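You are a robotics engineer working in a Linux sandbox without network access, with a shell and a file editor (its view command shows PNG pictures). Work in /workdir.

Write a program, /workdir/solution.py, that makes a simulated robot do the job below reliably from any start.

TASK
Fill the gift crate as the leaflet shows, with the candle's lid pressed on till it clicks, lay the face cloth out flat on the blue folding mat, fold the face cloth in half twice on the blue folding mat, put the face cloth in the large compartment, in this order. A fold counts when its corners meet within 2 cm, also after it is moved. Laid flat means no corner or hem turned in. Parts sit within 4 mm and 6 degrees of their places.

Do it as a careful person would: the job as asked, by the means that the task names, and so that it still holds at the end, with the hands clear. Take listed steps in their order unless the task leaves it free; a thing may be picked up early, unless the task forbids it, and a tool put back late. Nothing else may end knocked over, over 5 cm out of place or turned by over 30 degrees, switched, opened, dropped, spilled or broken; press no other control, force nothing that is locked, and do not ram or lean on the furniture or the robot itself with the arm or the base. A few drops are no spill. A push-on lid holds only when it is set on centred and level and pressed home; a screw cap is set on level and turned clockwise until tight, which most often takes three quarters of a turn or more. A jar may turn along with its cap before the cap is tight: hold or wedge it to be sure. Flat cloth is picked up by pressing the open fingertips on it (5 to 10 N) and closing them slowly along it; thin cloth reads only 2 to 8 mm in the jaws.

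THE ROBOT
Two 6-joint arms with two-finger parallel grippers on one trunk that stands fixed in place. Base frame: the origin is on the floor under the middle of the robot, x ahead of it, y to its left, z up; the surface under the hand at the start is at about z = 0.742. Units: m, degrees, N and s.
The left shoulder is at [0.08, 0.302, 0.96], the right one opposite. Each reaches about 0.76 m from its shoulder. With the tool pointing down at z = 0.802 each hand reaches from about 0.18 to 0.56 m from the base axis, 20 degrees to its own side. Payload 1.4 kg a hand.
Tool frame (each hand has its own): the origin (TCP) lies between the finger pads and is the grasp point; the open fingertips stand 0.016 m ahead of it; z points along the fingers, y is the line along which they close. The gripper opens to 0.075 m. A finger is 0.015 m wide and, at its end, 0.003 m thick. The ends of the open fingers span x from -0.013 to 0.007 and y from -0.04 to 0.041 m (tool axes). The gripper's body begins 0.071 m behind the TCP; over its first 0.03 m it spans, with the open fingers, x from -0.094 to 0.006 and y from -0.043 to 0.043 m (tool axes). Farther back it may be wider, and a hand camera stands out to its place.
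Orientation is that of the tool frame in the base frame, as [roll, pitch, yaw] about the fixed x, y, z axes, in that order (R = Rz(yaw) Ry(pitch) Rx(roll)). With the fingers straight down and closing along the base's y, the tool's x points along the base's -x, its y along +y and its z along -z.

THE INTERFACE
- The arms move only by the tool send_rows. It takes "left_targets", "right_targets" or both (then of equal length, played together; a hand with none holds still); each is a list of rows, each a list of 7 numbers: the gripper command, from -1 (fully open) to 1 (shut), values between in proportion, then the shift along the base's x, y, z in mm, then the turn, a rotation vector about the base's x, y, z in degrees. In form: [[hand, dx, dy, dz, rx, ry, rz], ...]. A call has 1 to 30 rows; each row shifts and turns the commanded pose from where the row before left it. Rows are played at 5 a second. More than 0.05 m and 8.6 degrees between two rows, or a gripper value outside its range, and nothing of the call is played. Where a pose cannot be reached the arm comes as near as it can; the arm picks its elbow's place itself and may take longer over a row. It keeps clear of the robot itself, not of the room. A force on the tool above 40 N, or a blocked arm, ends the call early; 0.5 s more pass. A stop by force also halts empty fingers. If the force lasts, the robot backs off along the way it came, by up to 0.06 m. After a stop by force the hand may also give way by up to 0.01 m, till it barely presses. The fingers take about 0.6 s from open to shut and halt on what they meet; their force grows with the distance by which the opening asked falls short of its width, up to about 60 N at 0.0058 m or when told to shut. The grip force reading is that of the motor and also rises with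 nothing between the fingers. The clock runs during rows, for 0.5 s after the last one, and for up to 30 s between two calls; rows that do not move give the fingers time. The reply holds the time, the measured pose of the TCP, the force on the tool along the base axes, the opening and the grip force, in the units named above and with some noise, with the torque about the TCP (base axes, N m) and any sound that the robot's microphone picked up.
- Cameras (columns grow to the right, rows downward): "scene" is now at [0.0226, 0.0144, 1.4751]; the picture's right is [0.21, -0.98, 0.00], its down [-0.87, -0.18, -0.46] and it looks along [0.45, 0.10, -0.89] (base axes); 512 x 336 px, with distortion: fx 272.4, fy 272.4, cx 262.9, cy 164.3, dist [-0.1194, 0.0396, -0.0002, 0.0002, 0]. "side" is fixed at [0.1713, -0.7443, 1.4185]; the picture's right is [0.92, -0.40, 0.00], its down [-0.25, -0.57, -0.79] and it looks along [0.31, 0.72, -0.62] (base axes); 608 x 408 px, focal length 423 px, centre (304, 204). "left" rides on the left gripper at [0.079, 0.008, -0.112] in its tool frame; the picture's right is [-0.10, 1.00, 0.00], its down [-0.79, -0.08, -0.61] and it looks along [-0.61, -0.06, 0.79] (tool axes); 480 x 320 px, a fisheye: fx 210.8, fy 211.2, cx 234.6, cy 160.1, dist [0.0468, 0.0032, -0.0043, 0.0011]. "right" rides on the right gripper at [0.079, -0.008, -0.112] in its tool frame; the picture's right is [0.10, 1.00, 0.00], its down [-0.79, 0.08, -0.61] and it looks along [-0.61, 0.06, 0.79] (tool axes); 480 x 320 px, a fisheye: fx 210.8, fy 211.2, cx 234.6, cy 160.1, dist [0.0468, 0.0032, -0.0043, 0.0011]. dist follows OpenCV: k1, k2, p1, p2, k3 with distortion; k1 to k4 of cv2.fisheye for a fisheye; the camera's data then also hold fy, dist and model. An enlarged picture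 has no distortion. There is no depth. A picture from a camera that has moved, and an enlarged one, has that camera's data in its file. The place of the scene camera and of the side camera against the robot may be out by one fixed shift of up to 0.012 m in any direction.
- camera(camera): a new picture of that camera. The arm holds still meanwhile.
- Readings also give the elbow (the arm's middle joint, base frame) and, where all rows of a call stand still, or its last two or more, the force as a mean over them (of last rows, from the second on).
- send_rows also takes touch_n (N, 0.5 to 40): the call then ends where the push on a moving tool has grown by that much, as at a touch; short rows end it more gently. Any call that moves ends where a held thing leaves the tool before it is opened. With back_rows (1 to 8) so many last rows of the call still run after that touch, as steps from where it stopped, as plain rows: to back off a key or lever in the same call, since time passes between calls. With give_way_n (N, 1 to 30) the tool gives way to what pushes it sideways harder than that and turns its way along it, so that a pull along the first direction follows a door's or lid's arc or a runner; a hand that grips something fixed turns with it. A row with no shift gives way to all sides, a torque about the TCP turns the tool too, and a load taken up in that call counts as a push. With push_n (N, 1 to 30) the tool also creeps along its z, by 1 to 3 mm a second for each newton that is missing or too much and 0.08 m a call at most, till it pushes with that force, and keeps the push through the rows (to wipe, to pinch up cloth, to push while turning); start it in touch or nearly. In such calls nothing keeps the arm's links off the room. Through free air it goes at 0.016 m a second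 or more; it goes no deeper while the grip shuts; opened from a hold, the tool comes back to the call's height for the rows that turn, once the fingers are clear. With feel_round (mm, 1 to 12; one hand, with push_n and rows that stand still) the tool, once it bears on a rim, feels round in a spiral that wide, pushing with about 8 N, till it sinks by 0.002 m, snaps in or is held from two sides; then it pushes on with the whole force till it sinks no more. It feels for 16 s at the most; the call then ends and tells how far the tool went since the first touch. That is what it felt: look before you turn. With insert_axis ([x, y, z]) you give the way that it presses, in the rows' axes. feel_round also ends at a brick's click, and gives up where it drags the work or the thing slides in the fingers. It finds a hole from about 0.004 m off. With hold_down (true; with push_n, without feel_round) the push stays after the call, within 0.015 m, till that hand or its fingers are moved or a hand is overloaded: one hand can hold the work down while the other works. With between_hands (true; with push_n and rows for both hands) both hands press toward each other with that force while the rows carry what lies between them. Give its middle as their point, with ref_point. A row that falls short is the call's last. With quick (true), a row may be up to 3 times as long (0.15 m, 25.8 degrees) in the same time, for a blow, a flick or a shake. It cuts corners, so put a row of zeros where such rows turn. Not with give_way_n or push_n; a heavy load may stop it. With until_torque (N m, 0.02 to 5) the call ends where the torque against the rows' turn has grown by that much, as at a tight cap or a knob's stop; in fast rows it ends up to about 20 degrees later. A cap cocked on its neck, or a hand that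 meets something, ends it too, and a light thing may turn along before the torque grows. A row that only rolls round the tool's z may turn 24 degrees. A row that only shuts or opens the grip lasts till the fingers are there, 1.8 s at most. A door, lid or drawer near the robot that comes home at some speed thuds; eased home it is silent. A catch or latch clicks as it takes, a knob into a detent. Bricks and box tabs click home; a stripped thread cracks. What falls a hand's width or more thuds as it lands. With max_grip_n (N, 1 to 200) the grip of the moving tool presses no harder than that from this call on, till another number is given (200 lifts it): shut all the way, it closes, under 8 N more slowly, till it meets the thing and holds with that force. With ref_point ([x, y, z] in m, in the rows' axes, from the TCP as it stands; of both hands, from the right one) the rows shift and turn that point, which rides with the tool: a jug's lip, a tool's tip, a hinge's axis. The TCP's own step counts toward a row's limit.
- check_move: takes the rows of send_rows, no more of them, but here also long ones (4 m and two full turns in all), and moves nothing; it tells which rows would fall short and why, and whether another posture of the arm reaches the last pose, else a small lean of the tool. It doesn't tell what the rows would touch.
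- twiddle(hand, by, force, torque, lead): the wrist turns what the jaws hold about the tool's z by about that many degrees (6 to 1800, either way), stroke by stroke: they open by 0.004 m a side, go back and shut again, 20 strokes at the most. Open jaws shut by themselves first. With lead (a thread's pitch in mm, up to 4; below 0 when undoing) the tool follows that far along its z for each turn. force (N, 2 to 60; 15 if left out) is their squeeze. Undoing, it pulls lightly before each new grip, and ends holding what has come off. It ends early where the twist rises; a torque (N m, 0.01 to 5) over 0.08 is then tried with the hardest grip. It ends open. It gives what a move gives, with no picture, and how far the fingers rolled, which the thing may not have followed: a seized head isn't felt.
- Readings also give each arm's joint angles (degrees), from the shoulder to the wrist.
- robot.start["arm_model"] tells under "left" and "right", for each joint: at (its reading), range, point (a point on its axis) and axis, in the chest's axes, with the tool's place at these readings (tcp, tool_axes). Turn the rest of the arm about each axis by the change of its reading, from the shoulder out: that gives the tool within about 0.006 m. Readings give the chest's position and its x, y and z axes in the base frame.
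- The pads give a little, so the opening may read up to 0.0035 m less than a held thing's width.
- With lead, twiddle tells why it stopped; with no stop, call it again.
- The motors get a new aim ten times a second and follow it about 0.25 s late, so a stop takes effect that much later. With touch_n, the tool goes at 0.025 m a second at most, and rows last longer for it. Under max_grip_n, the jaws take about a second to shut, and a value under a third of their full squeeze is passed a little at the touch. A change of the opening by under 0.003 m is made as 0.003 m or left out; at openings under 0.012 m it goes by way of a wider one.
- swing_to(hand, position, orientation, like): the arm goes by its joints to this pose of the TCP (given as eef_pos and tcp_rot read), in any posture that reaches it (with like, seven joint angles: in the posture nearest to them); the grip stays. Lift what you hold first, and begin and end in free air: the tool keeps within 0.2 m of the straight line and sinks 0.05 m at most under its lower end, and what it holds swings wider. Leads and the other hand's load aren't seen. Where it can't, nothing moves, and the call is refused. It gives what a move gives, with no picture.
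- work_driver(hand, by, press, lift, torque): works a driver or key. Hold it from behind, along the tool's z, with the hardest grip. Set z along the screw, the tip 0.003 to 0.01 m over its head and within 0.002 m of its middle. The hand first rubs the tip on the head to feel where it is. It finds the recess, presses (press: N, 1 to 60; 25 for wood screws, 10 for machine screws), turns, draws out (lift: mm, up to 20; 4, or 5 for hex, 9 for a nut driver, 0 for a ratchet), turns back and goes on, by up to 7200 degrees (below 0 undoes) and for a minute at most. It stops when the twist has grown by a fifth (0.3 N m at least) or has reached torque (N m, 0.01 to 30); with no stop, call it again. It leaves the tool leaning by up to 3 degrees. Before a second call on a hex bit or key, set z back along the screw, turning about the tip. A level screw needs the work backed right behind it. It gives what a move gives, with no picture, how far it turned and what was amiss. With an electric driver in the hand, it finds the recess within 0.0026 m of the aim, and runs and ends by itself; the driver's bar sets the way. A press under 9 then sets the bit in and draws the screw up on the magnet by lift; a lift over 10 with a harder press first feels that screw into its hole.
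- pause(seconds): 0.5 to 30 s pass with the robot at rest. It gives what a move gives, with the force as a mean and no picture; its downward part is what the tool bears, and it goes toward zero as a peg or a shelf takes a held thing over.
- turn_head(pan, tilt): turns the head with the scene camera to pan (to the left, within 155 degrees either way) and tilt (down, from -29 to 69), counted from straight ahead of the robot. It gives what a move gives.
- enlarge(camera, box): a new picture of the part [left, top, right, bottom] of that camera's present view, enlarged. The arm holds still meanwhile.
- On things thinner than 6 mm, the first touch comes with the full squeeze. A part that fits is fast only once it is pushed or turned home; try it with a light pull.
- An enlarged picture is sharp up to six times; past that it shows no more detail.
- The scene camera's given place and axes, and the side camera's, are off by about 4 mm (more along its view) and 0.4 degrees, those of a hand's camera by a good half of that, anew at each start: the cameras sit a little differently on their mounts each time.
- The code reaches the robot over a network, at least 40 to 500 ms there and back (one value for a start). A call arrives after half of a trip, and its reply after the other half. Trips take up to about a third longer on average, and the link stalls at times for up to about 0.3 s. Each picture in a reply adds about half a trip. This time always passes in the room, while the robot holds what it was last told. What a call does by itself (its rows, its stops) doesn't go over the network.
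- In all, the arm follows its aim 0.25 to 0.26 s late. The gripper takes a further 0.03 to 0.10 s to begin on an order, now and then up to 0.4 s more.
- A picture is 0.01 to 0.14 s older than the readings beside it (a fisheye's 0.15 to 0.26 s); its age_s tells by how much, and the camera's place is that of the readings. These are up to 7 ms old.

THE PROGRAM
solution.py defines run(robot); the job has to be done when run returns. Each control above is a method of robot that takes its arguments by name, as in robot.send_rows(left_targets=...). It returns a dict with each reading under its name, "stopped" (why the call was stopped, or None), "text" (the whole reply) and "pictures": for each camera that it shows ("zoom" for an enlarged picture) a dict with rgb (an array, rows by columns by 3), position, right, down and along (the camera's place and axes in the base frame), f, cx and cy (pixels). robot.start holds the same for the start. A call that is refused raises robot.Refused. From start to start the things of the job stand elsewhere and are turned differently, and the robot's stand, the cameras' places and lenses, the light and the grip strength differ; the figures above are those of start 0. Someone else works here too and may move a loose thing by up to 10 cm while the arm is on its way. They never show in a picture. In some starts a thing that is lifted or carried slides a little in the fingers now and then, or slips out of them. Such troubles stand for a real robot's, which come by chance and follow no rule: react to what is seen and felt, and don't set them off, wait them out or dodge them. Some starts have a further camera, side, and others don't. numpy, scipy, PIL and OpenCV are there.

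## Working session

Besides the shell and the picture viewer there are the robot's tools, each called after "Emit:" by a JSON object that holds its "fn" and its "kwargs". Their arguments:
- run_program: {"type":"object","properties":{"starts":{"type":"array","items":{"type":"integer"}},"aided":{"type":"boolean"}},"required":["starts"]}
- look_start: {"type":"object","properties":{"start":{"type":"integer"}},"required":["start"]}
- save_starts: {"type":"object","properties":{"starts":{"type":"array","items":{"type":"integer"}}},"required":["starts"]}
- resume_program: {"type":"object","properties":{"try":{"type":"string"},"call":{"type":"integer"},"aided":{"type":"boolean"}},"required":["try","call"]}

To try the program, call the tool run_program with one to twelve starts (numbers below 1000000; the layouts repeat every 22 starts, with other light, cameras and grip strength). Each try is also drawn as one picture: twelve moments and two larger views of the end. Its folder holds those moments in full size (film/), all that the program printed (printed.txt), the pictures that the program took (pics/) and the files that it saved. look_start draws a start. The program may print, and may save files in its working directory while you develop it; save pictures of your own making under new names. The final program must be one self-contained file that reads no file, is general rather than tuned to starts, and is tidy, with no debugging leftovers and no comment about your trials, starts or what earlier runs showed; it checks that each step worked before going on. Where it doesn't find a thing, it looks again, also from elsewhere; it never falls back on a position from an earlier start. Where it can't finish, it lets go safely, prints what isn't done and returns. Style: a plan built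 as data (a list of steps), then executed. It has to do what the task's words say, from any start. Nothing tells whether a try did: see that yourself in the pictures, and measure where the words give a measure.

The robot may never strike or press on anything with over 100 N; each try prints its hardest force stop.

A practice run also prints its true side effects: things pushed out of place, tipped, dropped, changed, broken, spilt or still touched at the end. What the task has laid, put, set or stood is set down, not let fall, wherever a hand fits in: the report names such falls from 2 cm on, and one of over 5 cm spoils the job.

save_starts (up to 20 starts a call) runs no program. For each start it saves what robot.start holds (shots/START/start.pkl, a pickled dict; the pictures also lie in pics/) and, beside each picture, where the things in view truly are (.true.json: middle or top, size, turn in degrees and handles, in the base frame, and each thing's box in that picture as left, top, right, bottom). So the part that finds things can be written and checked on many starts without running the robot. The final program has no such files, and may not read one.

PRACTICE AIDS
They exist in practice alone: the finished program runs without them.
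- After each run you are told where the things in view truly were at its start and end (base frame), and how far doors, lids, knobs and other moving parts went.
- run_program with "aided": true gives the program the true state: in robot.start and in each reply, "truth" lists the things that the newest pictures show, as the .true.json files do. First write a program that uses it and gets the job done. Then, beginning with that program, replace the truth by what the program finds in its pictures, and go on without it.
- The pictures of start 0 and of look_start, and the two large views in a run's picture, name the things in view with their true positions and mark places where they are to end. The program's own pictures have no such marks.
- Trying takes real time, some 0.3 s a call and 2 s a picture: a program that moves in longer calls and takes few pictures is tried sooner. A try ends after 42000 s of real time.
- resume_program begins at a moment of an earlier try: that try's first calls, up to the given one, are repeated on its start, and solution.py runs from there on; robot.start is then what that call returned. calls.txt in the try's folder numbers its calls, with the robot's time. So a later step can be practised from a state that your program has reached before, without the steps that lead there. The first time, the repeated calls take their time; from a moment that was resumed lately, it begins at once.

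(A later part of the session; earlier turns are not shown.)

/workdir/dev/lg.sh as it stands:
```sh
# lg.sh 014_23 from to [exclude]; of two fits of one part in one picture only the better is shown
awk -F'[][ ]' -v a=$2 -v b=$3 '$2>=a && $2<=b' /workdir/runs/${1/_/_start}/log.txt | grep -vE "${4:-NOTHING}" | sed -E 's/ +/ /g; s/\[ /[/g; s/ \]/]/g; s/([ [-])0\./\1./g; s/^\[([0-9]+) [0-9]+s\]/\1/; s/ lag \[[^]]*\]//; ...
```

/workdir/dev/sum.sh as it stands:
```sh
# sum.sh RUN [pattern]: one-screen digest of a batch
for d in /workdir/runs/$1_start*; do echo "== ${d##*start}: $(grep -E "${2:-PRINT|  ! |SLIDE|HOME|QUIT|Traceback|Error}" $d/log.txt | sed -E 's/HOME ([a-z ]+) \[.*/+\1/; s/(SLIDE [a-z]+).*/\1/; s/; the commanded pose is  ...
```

Emit:
{"fn": "run_program", "kwargs": {"starts": [484,485,486,487,488,489,490,491,492,493,494,495], "aided": true}}

```text
start 484: the program ran to its end; ended at 153 s after 101 calls; force stops 0; side effects: none; picture: runs/038_start484/film.png
truly, at the start (base frame, m): crate divider middle [0.47, -0.42, 0.771], turned -6.0 degrees; cork insert middle [0.565, -0.241, 0.753], turned -93.0 degrees; shower gel bottle middle [0.505, 0.464, 0.781], turned 76.0 degrees; lotion bottle middle [0.594, 0.139, 0.781], turned 96.0 degrees; lip balm stick middle [0.532, 0.416, 0.774], turned -127.0 degrees; bath salts jar middle [0.447, 0.369, 0.771], turned -123.0 degrees; travel candle middle [0.525, 0.34, 0.762], turned -117.0 degrees; candle lid middle [0.573, 0.076, 0.746], turned -23.0 degrees; face cloth middle [0.268, 0.43, 0.761], its own corners [[0.309, 0.496, 0.746], [0.219, 0.451, 0.743], [0.213, 0.299, 0.743], [0.375, 0.462, 0.745]], 34% lying open; blue folding mat top [0.38, 0.065, 0.742], turned -90.0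 degrees; large compartment top [0.345, -0.23, 0.745], turned -90.0 degrees; gift crate middle [0.38, -0.23, 0.763], turned -90.0 degrees
truly, at the end (base frame, m): crate divider middle [0.446, -0.231, 0.772], turned -90.0 degrees; cork insert middle [0.565, -0.241, 0.753], turned -93.0 degrees; shower gel bottle middle [0.505, 0.464, 0.781], turned 76.0 degrees; lotion bottle middle [0.594, 0.139, 0.781], turned 96.0 degrees; lip balm stick middle [0.532, 0.416, 0.774], turned -127.0 degrees; bath salts jar middle [0.447, 0.369, 0.771], turned -123.0 degrees; travel candle middle [0.525, 0.34, 0.762], turned -117.0 degrees; candle lid middle [0.573, 0.076, 0.746], turned -23.0 degrees; face cloth middle [0.268, 0.43, 0.761], its own corners [[0.309, 0.496, 0.746], [0.219, 0.451, 0.743], [0.213, 0.299, 0.743], [0.375, 0.462, 0.745]], 34% lying open; blue folding mat top [0.38, 0.065, 0.742], turned -90.0 degrees; large compartment top [0.345, -0.23, 0.745], turned -90.0 degrees; divider holder middle [0.47, -0.42, 0.748], turned -6.0 degrees; gift crate middle [0.38, -0.23, 0.763], turned -90.0 degrees

start 485: the program ran to its end; ended at 119 s after 72 calls; force stops 0; side effects: none; picture: runs/038_start485/film.png
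truly, at the start (base frame, m): crate divider middle [0.518, -0.563, 0.771], turned -19.0 degrees; cork insert middle [0.735, -0.475, 0.753], turned -21.0 degrees; shower gel bottle middle [0.674, 0.194, 0.781], turned 164.0 degrees; lotion bottle middle [0.609, 0.199, 0.781], turned 159.0 degrees; lip balm stick middle [0.59, 0.278, 0.774], turned 96.0 degrees; bath salts jar middle [0.764, 0.165, 0.771], turned 20.0 degrees; travel candle middle [0.686, -0.052, 0.762], turned -70.0 degrees; candle lid middle [0.553, 0.367, 0.746], turned -74.0 degrees; face cloth middle [0.386, 0.28, 0.762], its own corners [[0.428, 0.344, 0.748], [0.336, 0.302, 0.743], [0.338, 0.146, 0.743], [0.487, 0.314, 0.745]], 33% lying open; blue folding mat top [0.48, -0.085, 0.742], turned -90.0 degrees; large compartment top [0.445, -0.38, 0.745], turned -90.0 degrees; gift crate middle [0.48, -0.38, 0.763], turned -90.0 degrees
truly, at the end (base frame, m): crate divider middle [0.526, -0.379, 0.772], turned -90.0 degrees; cork insert middle [0.735, -0.475, 0.753], turned -21.0 degrees; shower gel bottle middle [0.674, 0.194, 0.781], turned 164.0 degrees; lotion bottle middle [0.609, 0.199, 0.781], turned 159.0 degrees; lip balm stick middle [0.59, 0.278, 0.774], turned 96.0 degrees; bath salts jar middle [0.764, 0.165, 0.771], turned 20.0 degrees; travel candle middle [0.686, -0.052, 0.762], turned -70.0 degrees; candle lid middle [0.553, 0.367, 0.746], turned -74.0 degrees; face cloth middle [0.386, 0.28, 0.762], its own corners [[0.428, 0.344, 0.748], [0.336, 0.302, 0.743], [0.338, 0.146, 0.743], [0.487, 0.314, 0.745]], 33% lying open; blue folding mat top [0.48, -0.085, 0.742], turned -90.0 degrees; large compartment top [0.426, -0.381, 0.745], turned -90.0 degrees; gift crate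 middle [0.461, -0.38, 0.763], turned -90.0 degrees; divider holder middle [0.518, -0.563, 0.748], turned -19.0 degrees; purple ribbon spool middle [0.438, 0.845, 0.77], turned -90.0 degrees

start 486: the program ran to its end; ended at 130 s after 86 calls; force stops 0; side effects: none; picture: runs/038_start486/film.png
truly, at the start (base frame, m): crate divider middle [0.449, -0.425, 0.771], turned 16.0 degrees; cork insert middle [0.763, -0.239, 0.753], turned -32.0 degrees; shower gel bottle middle [0.683, 0.18, 0.781], turned -94.0 degrees; lotion bottle middle [0.539, 0.352, 0.781], turned -173.0 degrees; lip balm stick middle [0.556, 0.415, 0.774], turned 67.0 degrees; bath salts jar middle [0.701, 0.359, 0.771], turned -90.0 degrees; travel candle middle [0.635, 0.474, 0.762], turned -21.0 degrees; candle lid middle [0.501, 0.478, 0.746], turned -23.0 degrees; face cloth middle [0.382, 0.375, 0.761], its own corners [[0.411, 0.445, 0.748], [0.327, 0.389, 0.743], [0.354, 0.234, 0.745], [0.475, 0.428, 0.744]], 33% lying open; blue folding mat top [0.48, 0.065, 0.742], turned -90.0 degrees; large compartment top [0.445, -0.23, 0.745], turned -90.0 degrees; gift crate middle [0.48, -0.23, 0.763], turned -90.0 degrees
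truly, at the end (base frame, m):

start 487: the program ran to its end; ended at 148 s after 86 calls; force stops 0; side effects: none; picture: runs/038_start487/film.png
truly, at the start (base frame, m): crate divider middle [0.36, -0.335, 0.771], turned 7.0 degrees; cork insert middle [0.632, -0.236, 0.753], turned -86.0 degrees; shower gel bottle middle [0.53, 0.546, 0.781], turned -115.0 degrees; lotion bottle middle [0.652, 0.186, 0.781], turned -167.0 degrees; lip balm stick middle [0.662, 0.047, 0.774], turned 157.0 degrees; bath salts jar middle [0.465, 0.551, 0.771], turned 179.0 degrees; travel candle middle [0.49, 0.371, 0.762], turned -37.0 degrees; candle lid middle [0.644, 0.48, 0.746], turned -135.0 degrees; face cloth middle [0.331, 0.354, 0.763], its own corners [[0.355, 0.427, 0.743], [0.283, 0.362, 0.743], [0.308, 0.214, 0.745], [0.428, 0.409, 0.745]], 33% lying open; blue folding mat top [0.43, 0.115, 0.742], turned -90.0 degrees; large compartment top [0.395, -0.18, 0.745], turned -90.0 degrees; divider holder middle [0.36, -0.335, 0.748], turned 7.0 degrees; gift crate middle [0.43, -0.18, 0.763], turned -90.0 degrees
truly, at the end (base frame, m): crate divider middle [0.495, -0.181, 0.772], turned -90.0 degrees; cork insert middle [0.632, -0.236, 0.753], turned -86.0 degrees; shower gel bottle middle [0.53, 0.546, 0.781], turned -115.0 degrees; lotion bottle middle [0.652, 0.186, 0.781], turned -167.0 degrees; lip balm stick middle [0.662, 0.047, 0.774], turned 157.0 degrees; bath salts jar middle [0.465, 0.551, 0.771], turned 179.0 degrees; travel candle middle [0.49, 0.371, 0.762], turned -37.0 degrees; candle lid middle [0.644, 0.48, 0.746], turned -135.0 degrees; face cloth middle [0.331, 0.354, 0.763], its own corners [[0.355, 0.427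, 0.743], [0.283, 0.362, 0.743], [0.308, 0.214, 0.745], [0.428, 0.409, 0.745]], 33% lying open; blue folding mat top [0.43, 0.115, 0.742], turned -90.0 degrees; large compartment top [0.395, -0.181, 0.745], turned -90.0 degrees; divider holder middle [0.36, -0.336, 0.748], turned 8.0 degrees; gift crate middle [0.43, -0.181, 0.763], turned -90.0 degrees

start 488: the program ran to its end; ended at 158 s after 102 calls; force stops 0; side effects: none; picture: runs/038_start488/film.png
truly, at the start (base frame, m): crate divider middle [0.415, -0.34, 0.771], turned 13.0 degrees; cork insert middle [0.642, -0.291, 0.753], turned 92.0 degrees; shower gel bottle middle [0.642, 0.187, 0.781], turned -109.0 degrees; lotion bottle middle [0.687, 0.447, 0.781], turned 56.0 degrees; lip balm stick middle [0.506, 0.582, 0.774], turned 130.0 degrees; bath salts jar middle [0.635, 0.273, 0.771], turned 27.0 degrees; travel candle middle [0.491, 0.372, 0.762], turned 54.0 degrees; candle lid middle [0.652, 0.387, 0.746], turned 9.0 degrees; face cloth middle [0.321, 0.353, 0.763], its own corners [[0.355, 0.423, 0.743], [0.277, 0.366, 0.743], [0.286, 0.217, 0.745], [0.427, 0.383, 0.745]], 32% lying open; blue folding mat top [0.43, 0.115, 0.742], turned -90.0 degrees; large compartment top [0.395, -0.18, 0.745], turned -90.0 degrees; gift crate middle [0.43, -0.18, 0.763], turned -90.0 degrees; divider holder middle [0.415, -0.34, 0.748], turned 13.0 degrees
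truly, at the end (base frame, m):

start 489: the program ran to its end; ended at 135 s after 94 calls; force stops 0; side effects: none; picture: runs/038_start489/film.png
truly, at the start (base frame, m): crate divider middle [0.431, -0.557, 0.771], turned 18.0 degrees; cork insert middle [0.651, -0.485, 0.753], turned 31.0 degrees; shower gel bottle middle [0.52, 0.181, 0.781], turned -59.0 degrees; lotion bottle middle [0.526, 0.246, 0.781], turned 22.0 degrees; lip balm stick middle [0.532, 0.124, 0.774], turned 76.0 degrees; bath salts jar middle [0.586, 0.14, 0.771], turned -144.0 degrees; travel candle middle [0.46, 0.131, 0.762], turned -120.0 degrees; candle lid middle [0.451, 0.233, 0.746], turned -2.0 degrees; face cloth middle [0.263, 0.195, 0.761], its own corners [[0.291, 0.268, 0.747], [0.21, 0.211, 0.743], [0.222, 0.062, 0.745], [0.36, 0.241, 0.745]], 33% lying open; blue folding mat top [0.38, -0.085, 0.742], turned -90.0 degrees; large compartment top [0.345, -0.38, 0.745], turned -90.0 degrees; gift crate middle [0.38, -0.38, 0.763], turned -90.0 degrees
truly, at the end (base frame, m): crate divider middle [0.445, -0.379, 0.772], turned 90.0 degrees; cork insert middle [0.651, -0.485, 0.753], turned 31.0 degrees; shower gel bottle middle [0.52, 0.181, 0.781], turned -59.0 degrees; lotion bottle middle [0.526, 0.246, 0.781], turned 22.0 degrees; lip balm stick middle [0.532, 0.124, 0.774], turned 76.0 degrees; bath salts jar middle [0.586, 0.14, 0.771], turned -144.0 degrees; travel candle middle [0.46, 0.131, 0.762], turned -120.0 degrees; candle lid middle [0.451, 0.233, 0.746], turned -2.0 degrees; face cloth middle [0.263, 0.195, 0.761], its own corners [[0.291, 0.268, 0.747], [0.21, 0.211, 0.743], [0.222, 0.062, 0.745], [0.36, 0.241, 0.745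]], 33% lying open; blue folding mat top [0.38, -0.085, 0.742], turned -90.0 degrees; large compartment top [0.345, -0.38, 0.745], turned -90.0 degrees; gift crate middle [0.38, -0.38, 0.763], turned -90.0 degrees; divider holder middle [0.432, -0.558, 0.748], turned 18.0 degrees

start 490: the program ran to its end; ended at 148 s after 93 calls; force stops 0; side effects: none; picture: runs/038_start490/film.png
truly, at the start (base frame, m): crate divider middle [0.491, -0.414, 0.771], turned -17.0 degrees; cork insert middle [0.766, -0.209, 0.753], turned -171.0 degrees; shower gel bottle middle [0.643, 0.303, 0.781], turned -177.0 degrees; lotion bottle middle [0.716, 0.438, 0.781], turned -16.0 degrees; lip balm stick middle [0.533, 0.373, 0.774], turned -174.0 degrees; bath salts jar middle [0.697, 0.184, 0.771], turned -45.0 degrees; travel candle middle [0.556, 0.29, 0.762], turned -104.0 degrees; candle lid middle [0.702, 0.284, 0.746], turned -54.0 degrees; face cloth middle [0.365, 0.35, 0.763], its own corners [[0.411, 0.401, 0.743], [0.32, 0.369, 0.743], [0.309, 0.222, 0.743], [0.469, 0.378, 0.744]], 31% lying open; blue folding mat top [0.48, 0.065, 0.742], turned -90.0 degrees; large compartment top [0.445, -0.23, 0.745], turned -90.0 degrees; gift crate middle [0.48, -0.23, 0.763], turned -90.0 degrees
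truly, at the end (base frame, m): crate divider middle [0.545, -0.226, 0.772], turned 91.0 degrees; cork insert middle [0.766, -0.209, 0.753], turned -171.0 degrees; shower gel bottle middle [0.643, 0.303, 0.781], turned -177.0 degrees; lotion bottle middle [0.716, 0.438, 0.781], turned -16.0 degrees; lip balm stick middle [0.533, 0.373, 0.774], turned -174.0 degrees; bath salts jar middle [0.697, 0.184, 0.771], turned -45.0 degrees; travel candle middle [0.556, 0.29, 0.762], turned -104.0 degrees; candle lid middle [0.702, 0.284, 0.746], turned -54.0 degrees; face cloth middle [0.365, 0.35, 0.763], its own corners [[0.411, 0.401, 0.743], [0.32, 0.369, 0.743], [0.309, 0.222, 0.743], [0.469, 0.378, 0.744]], 31% lying open; blue folding mat top [0.48, 0.065, 0.742], turned -90.0 degrees; large compartment top [0.445, -0.228, 0.745], turned -89.0 degrees; divider holder middle [0.491, -0.419, 0.748], turned -11.0 degrees; gift crate middle [0.48, -0.227, 0.763], turned -89.0 degrees

start 491: the program ran to its end; ended at 119 s after 98 calls; force stops 0; side effects: none; picture: runs/038_start491/film.png
truly, at the start (base frame, m): crate divider middle [0.467, -0.516, 0.771], turned 16.0 degrees; cork insert middle [0.721, -0.439, 0.753], turned -53.0 degrees; shower gel bottle middle [0.657, 0.296, 0.781], turned 41.0 degrees; lotion bottle middle [0.585, 0.409, 0.781], turned 53.0 degrees; lip balm stick middle [0.567, 0.256, 0.774], turned -76.0 degrees; bath salts jar middle [0.603, 0.209, 0.771], turned 86.0 degrees; travel candle middle [0.696, 0.026, 0.762], turned -3.0 degrees; candle lid middle [0.526, 0.198, 0.746], turned 0.0 degrees; face cloth middle [0.367, 0.273, 0.762], its own corners [[0.399, 0.346, 0.743], [0.318, 0.29, 0.743],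 [0.327, 0.138, 0.743], [0.47, 0.311, 0.744]], 33% lying open; blue folding mat top [0.48, -0.035, 0.742], turned -90.0 degrees; large compartment top [0.445, -0.33, 0.745], turned -90.0 degrees; gift crate middle [0.48, -0.33, 0.763], turned -90.0 degrees; divider holder middle [0.467, -0.516, 0.748], turned 16.0 degrees
truly, at the end (base frame, m): crate divider middle [0.546, -0.324, 0.772], turned -89.0 degrees; cork insert middle [0.721, -0.439, 0.753], turned -53.0 degrees; shower gel bottle middle [0.657, 0.296, 0.781], turned 41.0 degrees; lotion bottle middle [0.585, 0.409, 0.781], turned 53.0 degrees; lip balm stick middle [0.567, 0.256, 0.774], turned -76.0 degrees; bath salts jar middle [0.603, 0.209, 0.771], turned 86.0 degrees; travel candle middle [0.696, 0.026, 0.762], turned -3.0 degrees; candle lid middle [0.526, 0.198, 0.746], turned 0.0 degrees; face cloth middle [0.367, 0.273, 0.762], its own corners [[0.399, 0.346, 0.743], [0.318, 0.29, 0.743], [0.327, 0.138, 0.743], [0.47, 0.311, 0.744]], 33% lying open; blue folding mat top [0.48, -0.035, 0.742], turned -90.0 degrees; large compartment top [0.446, -0.326, 0.745], turned -89.0 degrees; divider holder middle [0.468, -0.516, 0.748], turned 16.0 degrees; gift crate middle [0.481, -0.326, 0.763], turned -89.0 degrees

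start 492: the program ran to its end; ended at 138 s after 86 calls; force stops 0; side effects: none; picture: runs/038_start492/film.png
truly, at the start (base frame, m): crate divider middle [0.357, -0.397, 0.771], turned -17.0 degrees; cork insert middle [0.623, -0.045, 0.754], turned -89.0 degrees; shower gel bottle middle [0.52, 0.392, 0.781], turned -69.0 degrees; lotion bottle middle [0.432, 0.498, 0.781], turned -128.0 degrees; lip balm stick middle [0.631, 0.284, 0.774], turned -153.0 degrees; bath salts jar middle [0.499, 0.302, 0.771], turned 121.0 degrees; travel candle middle [0.334, 0.51, 0.762], turned 164.0 degrees; candle lid middle [0.569, 0.304, 0.746], turned -107.0 degrees; face cloth middle [0.335, 0.345, 0.761], its own corners [[0.353, 0.419, 0.745], [0.28, 0.351, 0.743], [0.327, 0.204, 0.745], [0.426, 0.41, 0.744]], 34% lying open; blue folding mat top [0.43, 0.065, 0.742], turned -90.0 degrees; large compartment top [0.395, -0.23, 0.745], turned -90.0 degrees; gift crate middle [0.43, -0.23, 0.763], turned -90.0 degrees
truly, at the end (base frame, m): crate divider middle [0.496, -0.233, 0.772], turned -90.0 degrees; cork insert middle [0.623, -0.045, 0.754], turned -89.0 degrees; shower gel bottle middle [0.52, 0.392, 0.781], turned -69.0 degrees; lotion bottle middle [0.432, 0.498, 0.781], turned -128.0 degrees; lip balm stick middle [0.631, 0.284, 0.774], turned -153.0 degrees; bath salts jar middle [0.499, 0.302, 0.771], turned 121.0 degrees; travel candle middle [0.334, 0.51, 0.762], turned 164.0 degrees; candle lid middle [0.569, 0.304, 0.746], turned -107.0 degrees; face cloth middle [0.335, 0.345, 0.761], its own corners [[0.353, 0.419, 0.745], [0.28, 0.351, 0.743], [0.327, 0.204, 0.745], [0.426, 0.41, 0.744]], 34% lying open; blue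 folding mat top [0.43, 0.065, 0.742], turned -90.0 degrees; large compartment top [0.395, -0.231, 0.745], turned -90.0 degrees; divider holder middle [0.357, -0.397, 0.748], turned -16.0 degrees; gift crate middle [0.43, -0.232, 0.763], turned -90.0 degrees

start 493: the program ran to its end; ended at 133 s after 86 calls; force stops 0; side effects: none; picture: runs/038_start493/film.png
truly, at the start (base frame, m): crate divider middle [0.441, -0.428, 0.771], turned 5.0 degrees; cork insert middle [0.747, -0.381, 0.753], turned -156.0 degrees; shower gel bottle middle [0.566, 0.204, 0.781], turned -168.0 degrees; lotion bottle middle [0.656, 0.24, 0.781], turned 2.0 degrees; lip balm stick middle [0.513, 0.265, 0.774], turned 69.0 degrees; bath salts jar middle [0.589, 0.319, 0.771], turned -40.0 degrees; travel candle middle [0.424, 0.47, 0.762], turned 136.0 degrees; candle lid middle [0.688, 0.123, 0.746], turned -75.0 degrees; face cloth middle [0.386, 0.272, 0.761], its own corners [[0.414, 0.344, 0.748], [0.332, 0.286, 0.743], [0.359, 0.132, 0.745], [0.481, 0.324, 0.745]], 34% lying open; blue folding mat top [0.48, 0.015, 0.742], turned -90.0 degrees; large compartment top [0.445, -0.28, 0.745], turned -90.0 degrees; gift crate middle [0.48, -0.28, 0.763], turned -90.0 degrees
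truly, at the end (base frame, m):

start 494: the program ran to its end; ended at 137 s after 86 calls; force stops 0; side effects: none; picture: runs/038_start494/film.png
truly, at the start (base frame, m): crate divider middle [0.47, -0.513, 0.771], turned -11.0 degrees; cork insert middle [0.757, -0.342, 0.753], turned -124.0 degrees; shower gel bottle middle [0.688, 0.084, 0.781], turned -81.0 degrees; lotion bottle middle [0.603, 0.291, 0.781], turned 101.0 degrees; lip balm stick middle [0.694, -0.013, 0.774], turned 128.0 degrees; bath salts jar middle [0.577, 0.389, 0.771], turned 108.0 degrees; travel candle middle [0.544, 0.177, 0.762], turned -53.0 degrees; candle lid middle [0.662, 0.281, 0.746], turned 7.0 degrees; face cloth middle [0.364, 0.276, 0.763], its own corners [[0.399, 0.346, 0.743], [0.321, 0.289, 0.743], [0.329, 0.142, 0.743], [0.469, 0.309, 0.745]], 32% lying open; blue folding mat top [0.48, -0.035, 0.742], turned -90.0 degrees; large compartment top [0.445, -0.33, 0.745], turned -90.0 degrees; gift crate middle [0.48, -0.33, 0.763], turned -90.0 degrees
truly, at the end (base frame, m): crate divider middle [0.545, -0.329, 0.772], turned 90.0 degrees; cork insert middle [0.757, -0.342, 0.753], turned -124.0 degrees; shower gel bottle middle [0.688, 0.084, 0.781], turned -81.0 degrees; lotion bottle middle [0.603, 0.291, 0.781], turned 101.0 degrees; lip balm stick middle [0.694, -0.013, 0.774], turned 128.0 degrees; bath salts jar middle [0.577, 0.389, 0.771], turned 108.0 degrees; travel candle middle [0.544, 0.177, 0.762], turned -53.0 degrees; candle lid middle [0.662, 0.281, 0.746], turned 7.0 degrees; face cloth middle [0.364, 0.276, 0.763], its own corners [[0.399, 0.346, 0.743], [0.321, 0.289, 0.743], [0.329, 0.142, 0.743], [0.469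, 0.309, 0.745]], 32% lying open; blue folding mat top [0.48, -0.035, 0.742], turned -90.0 degrees; large compartment top [0.445, -0.33, 0.745], turned -90.0 degrees; divider holder middle [0.47, -0.513, 0.748], turned -10.0 degrees; gift crate middle [0.48, -0.33, 0.763], turned -90.0 degrees

start 495: the program ran to its end; ended at 124 s after 85 calls; force stops 0; side effects: none; picture: runs/038_start495/film.png
truly, at the start (base frame, m): crate divider middle [0.389, -0.351, 0.771], turned -16.0 degrees; cork insert middle [0.607, -0.3, 0.753], turned -108.0 degrees; shower gel bottle middle [0.416, 0.379, 0.781], turned -177.0 degrees; lotion bottle middle [0.516, 0.439, 0.781], turned -166.0 degrees; lip balm stick middle [0.634, 0.148, 0.774], turned 74.0 degrees; bath salts jar middle [0.549, 0.366, 0.771], turned 94.0 degrees; travel candle middle [0.607, 0.088, 0.762], turned -170.0 degrees; candle lid middle [0.392, 0.579, 0.746], turned -100.0 degrees; face cloth middle [0.287, 0.366, 0.76], its own corners [[0.31, 0.438, 0.744], [0.231, 0.379, 0.743], [0.264, 0.222, 0.745], [0.383, 0.428, 0.744]], 35% lying open; blue folding mat top [0.38, 0.115, 0.742], turned -90.0 degrees; large compartment top [0.345, -0.18, 0.745], turned -90.0 degrees; gift crate middle [0.38, -0.18, 0.763], turned -90.0 degrees; divider holder middle [0.389, -0.351, 0.748], turned -16.0 degrees
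truly, at the end (base frame, m): crate divider middle [0.445, -0.181, 0.772], turned 90.0 degrees; cork insert middle [0.607, -0.3, 0.753], turned -108.0 degrees; shower gel bottle middle [0.416, 0.379, 0.781], turned -177.0 degrees; lotion bottle middle [0.516, 0.439, 0.781], turned -166.0 degrees; lip balm stick middle [0.634, 0.148, 0.774], turned 74.0 degrees; bath salts jar middle [0.549, 0.366, 0.771], turned 94.0 degrees; travel candle middle [0.607, 0.088, 0.762], turned -170.0 degrees; candle lid middle [0.392, 0.579, 0.746], turned -100.0 degrees; face cloth middle [0.287, 0.366, 0.76], its own corners [[0.31, 0.438, 0.744], [0.231, 0.379, 0.743], [0.264, 0.222, 0.745], [0.383, 0.428, 0.744]], 35% lying open; blue folding mat top [0.38, 0.115, 0.742], turned -90.0 degrees; large compartment top [0.345, -0.18, 0.745], turned -90.0 degrees; divider holder middle [0.389, -0.35, 0.748], turned -16.0 degrees; gift crate middle [0.38, -0.18, 0.763], turned -90.0 degrees
```

```bash
cd /workdir; bash dev/sum.sh 038 'PRINT|  ! |SLIDE|HOME|QUIT|Traceback|Error|STAND_UP|PICK' | sed -E 's/\[[0-9]+ [0-9]+s\]//g; s/hd [^P!S+]*final/final/g' | cut -c1-420; grep -h HOME runs/038_*/log.txt | cut -c1-150; bash dev/lg.sh 038_484 35 101 'travel|CHECK' | head -70
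```

```text
== 484:  PICK divider right final True  PRINT divider: a hand was stopped on its way: the held thing left the tool  STAND_UP  PICK divider right final False  PICK divider right final True  +divider 
== 485:  SLIDE crate  PICK divider right final True  PRINT divider: a hand was stopped on its way: the held thing left the tool  PICK divider right final True  +divider 
== 486:  PICK divider right final True  PRINT divider: a hand was stopped on its way: the held thing left the tool  STAND_UP  PICK divider right final False  PICK divider right final True  +divider 
== 487:  PICK divider right final True  PRINT divider: a hand was stopped on its way: the held thing left the tool  STAND_UP  PICK divider right final False  PICK divider right final True  +divider 
== 488:  PICK divider right final True  PRINT divider: a hand was stopped on its way: the held thing left the tool  PICK divider right final True  PRINT divider: the divider is no longer where it was  STAND_UP  PICK divider right final False  PICK divider right final True  +divider 
== 489:  PICK divider right final True  PRINT divider: a hand was stopped on its way: the held thing left the tool  STAND_UP  PICK divider right final False  PICK divider right final True  +divider 
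== 490:  PICK divider right final True  PRINT divider: a hand was stopped on its way: the held thing left the tool  SLIDE divider  STAND_UP  PICK divider right final False  PICK divider right final True  +divider 
== 491:  PICK divider right final True  PRINT divider: a hand was stopped on its way: the held thing left the tool  PICK divider right final True  +divider 
== 492:  PICK divider right final True  PRINT divider: a hand was stopped on its way: the held thing left the tool  STAND_UP  PICK divider right final False  PICK divider right final True  +divider 
== 493:  PICK divider right final True  PRINT divider: a hand was stopped on its way: the held thing left the tool  STAND_UP  PICK divider right final False  PICK divider right final True  +divider 
== 494:  PICK divider right final True  PRINT divider: a hand was stopped on its way: the held thing left the tool  STAND_UP  PICK divider right final False  PICK divider right final True  +divider 
== 495:  PICK divider right final True  PRINT divider: a hand was stopped on its way: the held thing left the tool  PICK divider right final True  +divider 
[101 153s] HOME divider [-0.5 -0.6 -0.2] {'centre': [0.446, -0.231, 0.772], 'yaw': -90.0, 'tilt': 0, 'foot_top_z': [0.746, 0.798]}
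[72 118s] HOME divider [ 0.4 -0.1 -0.4] {'centre': [0.526, -0.379, 0.772], 'yaw': -90.0, 'tilt': 0, 'foot_top_z': [0.746, 0.798]}
[86 130s] HOME divider [ 1.   0.6 -0.6] {'centre': [0.546, -0.227, 0.773], 'yaw': -90.0, 'tilt': 178, 'foot_top_z': [0.747, 0.799]}
[86 147s] HOME divider [-0.9  2.2 -0.4] {'centre': [0.495, -0.181, 0.772], 'yaw': -90.0, 'tilt': 0, 'foot_top_z': [0.746, 0.798]}
[102 158s] HOME divider [-1.2  1.2 -0.1] {'centre': [0.496, -0.183, 0.772], 'yaw': -90.0, 'tilt': 180, 'foot_top_z': [0.746, 0.798]}
[94 135s] HOME divider [ 0.3  2.  -0.4] {'centre': [0.445, -0.379, 0.772], 'yaw': 90.0, 'tilt': 0, 'foot_top_z': [0.746, 0.798]}
[93 148s] HOME divider [ 0.8  0.1 -0.2] {'centre': [0.545, -0.226, 0.772], 'yaw': 91.0, 'tilt': 0, 'foot_top_z': [0.746, 0.798]}
[98 118s] HOME divider [ 0.7  0.8 -0.5] {'centre': [0.546, -0.324, 0.772], 'yaw': -89.0, 'tilt': 0, 'foot_top_z': [0.746, 0.798]}
[86 137s] HOME divider [-0.6  1.9 -0.1] {'centre': [0.496, -0.233, 0.772], 'yaw': -90.0, 'tilt': 0, 'foot_top_z': [0.746, 0.798]}
[86 132s] HOME divider [-0.8  0.9 -0.3] {'centre': [0.546, -0.283, 0.772], 'yaw': 90.0, 'tilt': 180, 'foot_top_z': [0.746, 0.798]}
[86 137s] HOME divider [ 0.7 -0.5 -0.5] {'centre': [0.545, -0.329, 0.772], 'yaw': 90.0, 'tilt': 0, 'foot_top_z': [0.746, 0.798]}
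[85 123s] HOME divider [ 1.7  2.4 -0.4] {'centre': [0.445, -0.181, 0.772], 'yaw': 90.0, 'tilt': 0, 'foot_top_z': [0.746, 0.798]}
35 crate q .93 [ -.1 -.2] .0° err [.4 .2 -.8] yaw .0 lean .0/0
35 FIND divider
36 divider q .24 [-3.7 3.6 -.5] .8° err [16.7 6.9 1.6] yaw 27.3 lean .0/93
43 patch q .67 err [-6.2 6.3 14.2] yaw 1.1 lean 21.2/93
44 patch q .83 err [1.5 -.9 -2.3] yaw .3 lean 92.6/93
44 LIES divider rel crate [46 -3 29] yaw 62.0 tilt 93 [.746, .792]
44 STAND_UP
44 PICK divider right hd 63 tilt 20 -> hd 60 tilt 30 tip [48.3 -8 26] w .052 final False
46 divider q .86 [-1.6 .3 -1] 1.3° err [-.1 -.6 -3.3] yaw -.3 lean 93.3/93
47 r z .7791 off [.2 -.8 .2] [- .1 -.1] F [- -1 2] o .0725
47 SEIZE
48 grip {'right': (0.0, .0512, 35.1)}
50 divider q .75 [ .7 1.3] .8° err [-.1 1.4 -.2] yaw .5 lean 45.3/45
50 divider q .75 [ .7 1.3] .8° err [-.1 1.4 -.2] yaw .5 lean 45.3/45
51 r z .8997 off [.6 -.3 .1] [-.3 -.1 -.1] F [3  ] o .0512
53 l z .9141 off [.1 -.9 .6] [-.1 -.1 -.1] F [-1  -1] o .044
53 SEIZE
54 grip {'left': (0.0, .0053, 37.5)}
55 grip {'right': (0.075, .075, .0)}
56 r z .9304 off [2.9 .5 -.1] [.2 -.4 -.3] F [ 1 -2] o .075
57 SET_DOWN
59 divider q .69 [1.1 -1 .4] .6° err [-1.2 -1 -.9] yaw -.5 lean .8/0
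59 divider q .69 [1.1 -1 .4] .6° err [-1.2 -1 -.9] yaw -.5 lean .8/0
60 divider q .72 [1.7 1.6 .6] 1.1° err [.5 .6 -.3] yaw .0 lean .7/0
60 divider q .71 [1.7 1.6 .6] 1.2° err [.5 .6 -.3] yaw .0 lean .7/0
61 l z .7890 off [-1.1 1 .7] [ -.1 .3] F [1 - 6] o .0053
61 LET_GO
62 grip {'left': (0.0213, .0214, .1)}
63 l z .8191 off [1.1 -1.7 -.3] [-.5 -.4 .3] F [ -1 -1] o .0214
63 FIND divider
65 divider q .84 [.6 .3 -.7] .1° err [.6 .4 -.5] yaw .1 lean .1/0
65 LIES divider rel crate [-11 236 28] yaw 140.0 tilt 0 [.742, .794]
65 PICK divider right hd -40 tilt 0 -> hd 90 tilt -0 tip [-39  34] w .006 final True
67 divider q .90 [-.7 1.9 1.4] .6° err [-.1 2.3 .9] yaw .2 lean .6/0
68 r z .7913 off [-.5 .8 1] [-  -.1] F [ - 2] o .0278
68 SEIZE
69 grip {'right': (0.0, .0052, 36.9)}
69 SEAT
71 divider q .65 [.1 -.4 -.3] .3° err [-.4 -.8 -3.9] yaw -.1 lean 5.4/6
71 divider q .65 [.1 -.4 -.3] .3° err [-.4 -.8 -3.9] yaw -.1 lean 5.4/6
71 crate q .89 [1.1 -1.8 -.7] .3° err [1.5 -1.6 -1.5] yaw .3 lean .1/0
72 crate q .87 [-.5 1.4 ] .3° err [1 -.2 -1.5] yaw .0 lean .1/0
72 divider q .83 [.4 .4 4.2] .7° err [.1 -.4 .3] yaw .4 lean 5.8/6
72 divider q .83 [.3 .5 4.4] .8° err [- -.3 .4] yaw .4 lean 5.8/6
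72 rel [ 3.5 71.9] lean 5.9 yaw .1
73 r z .8375 off [.7 -.2 -1.1] [-.1 -.1 .3] F [-2 - ] o .0052
74 divider q .64 [-.1 -.9 -.6] .6° err [.3 -1.1 .4] yaw .0 lean 5.0/5
74 divider q .64 [-.1 -.9 -.6] .6° err [.3 -1.1 .4] yaw .0 lean 5.0/5
74 crate q .91 [-1.3 .2 -.2] .2° err [.2 -1.4 -1.6] yaw .2 lean .2/0
75 crate q .89 [1.2 1.3 ] .2° err [1.4 -.1 -1.6] yaw -.0 lean .2/0
75 divider q .82 [- -.4 -2.7] .6° err [.2 -1.5 -2.3] yaw .2 lean 4.4/5
75 divider q .82 [.1 -.4 -2.9] .6° err [.3 -1.6 -2.5] yaw .2 lean 4.4/5
75 rel [1.1 -.3 49.5] lean 4.7 yaw .0
76 r z .8404 off [-1.4 -.1 -.2] [-.1 .5 .1] F [1 - -2] o .0052
77 divider q .63 [-.1 .5 -.2] .2° err [- -.4 -3] yaw .0 lean 4.8/5
77 divider q .63 [-.1 .5 -.2] .2° err [- -.4 -3] yaw .0 lean 4.8/5
77 crate q .92 [-1.4 -.2 -.3] .1° err [-1.2 -1.5 -2] yaw .2 lean .3/0
78 crate q .89 [2.8 1.3 ] .2° err [1.6 -.3 -2] yaw -.0 lean .3/0
78 divider q .82 [- -.8 -.3] .3° err [-.1 -2.2 -3.3] yaw -.0 lean 4.6/5
78 divider q .82 [ -.8 -.3] .3° err [- -2.2 -3.4] yaw -.0 lean 4.6/5
78 rel [-1.1 1.2 52.9] lean 4.8 yaw -.3
79 r z .8143 off [-2.9 -1.4 11.6] [-.9 .1 -.3] F [-1 4 22] o .0052
80 divider q .59 [.1 .7 -.2] .3° err [.7 -4 -8] yaw -.8 lean 2.0/1
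80 divider q .59 [.1 .7 -.2] .3° err [.7 -4 -8] yaw -.8 lean 2.0/1
80 crate q .86 [.2 -2.1 -2] .4° err [-1.1 -3.6 -4] yaw -.2 lean .4/0
81 crate q .90 [4.3 2.8 ] .2° err [3.2 -.9 -4] yaw .0 lean .4/0
81 divider q .76 [-.2 -.4 1.4] 1.2° err [.5 -4.4 -6.6] yaw -1.3 lean 1.0/1
81 divider q .76 [-.2 -.4 1.4] 1.2° err [.5 -4.4 -6.6] yaw -1.3 lean 1.0/1
81 rel [-3.5 -1.9 37.7] lean .7 yaw -.1
82 r z .8378 off [-1.5 1 .1] [.3 .2 .2] F [1 1 -3] o .0052
```

```bash
cd /workdir; ls runs/038_start486 runs/038_start486/film; cat runs/038_start486/printed.txt; tail -3 runs/038_start486/calls.txt | cut -c1-200;  bash dev/lg.sh 038_488 35 60 'travel|CHECK' | head -24
```

```text
runs/038_start486:
calls.pkl
calls.txt
film
film.png
lags.txt
log.txt
pics
printed.txt
solution.py
state_23.pkl
state_44.pkl
state_65.pkl
tracks.pkl

runs/038_start486/film:
00_0s.png
01_11s.png
02_18s.png
03_34s.png
04_46s.png
05_63s.png
06_72s.png
07_84s.png
08_99s.png
09_114s.png
10_121s.png
11_130s.png
84 129.8 s send_rows
85 130.0 s enlarge
86 130.2 s enlarge
35 crate q .84 [.3 .2 -.1] .0° err [.4 .3 -.8] yaw .0 lean .0/0
35 FIND divider
36 divider q .75 [8.3 2.5 .2] 3.3° err [12.7 13.8 -21.5] yaw 8.3 lean .0/13
43 patch q .81 err [-.2 .1 .2] yaw -.6 lean 13.5/13
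44 patch q .80 err [- .2 -] yaw -.6 lean 13.6/13
44 LIES divider rel crate [62 -11 53] yaw 85.0 tilt 13 [.746, .84]
44 PICK divider right hd 93 tilt -0 -> hd 90 tilt -0 tip [-39  34] w .006 final True
46 divider q .30 [-3.1 -4.1 -.4] .2° err [-3.4 10.8 -20] yaw 8.5 lean .1/33
46 PRINT divider: the divider is no longer where it was
46 FREE_HANDS
48 FIND crate
50 crate q .83 [ - -.1] .0° err [.5 .3 -.8] yaw .0 lean .0/0
50 FIND divider
51 divider q .28 [1.6  ] .2° err [-9.7 15.8 .5] yaw 8.2 lean .0/90
52 divider q .32 [10.3 -6.6 .3] 3.2° err [-9.2 6.7 .4] yaw 8.2 lean .0/90
59 patch q .73 err [-19.2 11.1 27.1] yaw -4.8 lean 24.6/90
60 patch q .86 err [.2 -.1 -.7] yaw -.1 lean 89.4/90
60 LIES divider rel crate [86 -13 31] yaw 85.0 tilt 90 [.746, .795]
60 STAND_UP
60 PICK divider right hd 85 tilt 7 -> hd 60 tilt 20 tip [65.2 -8 26] w .052 final False
```

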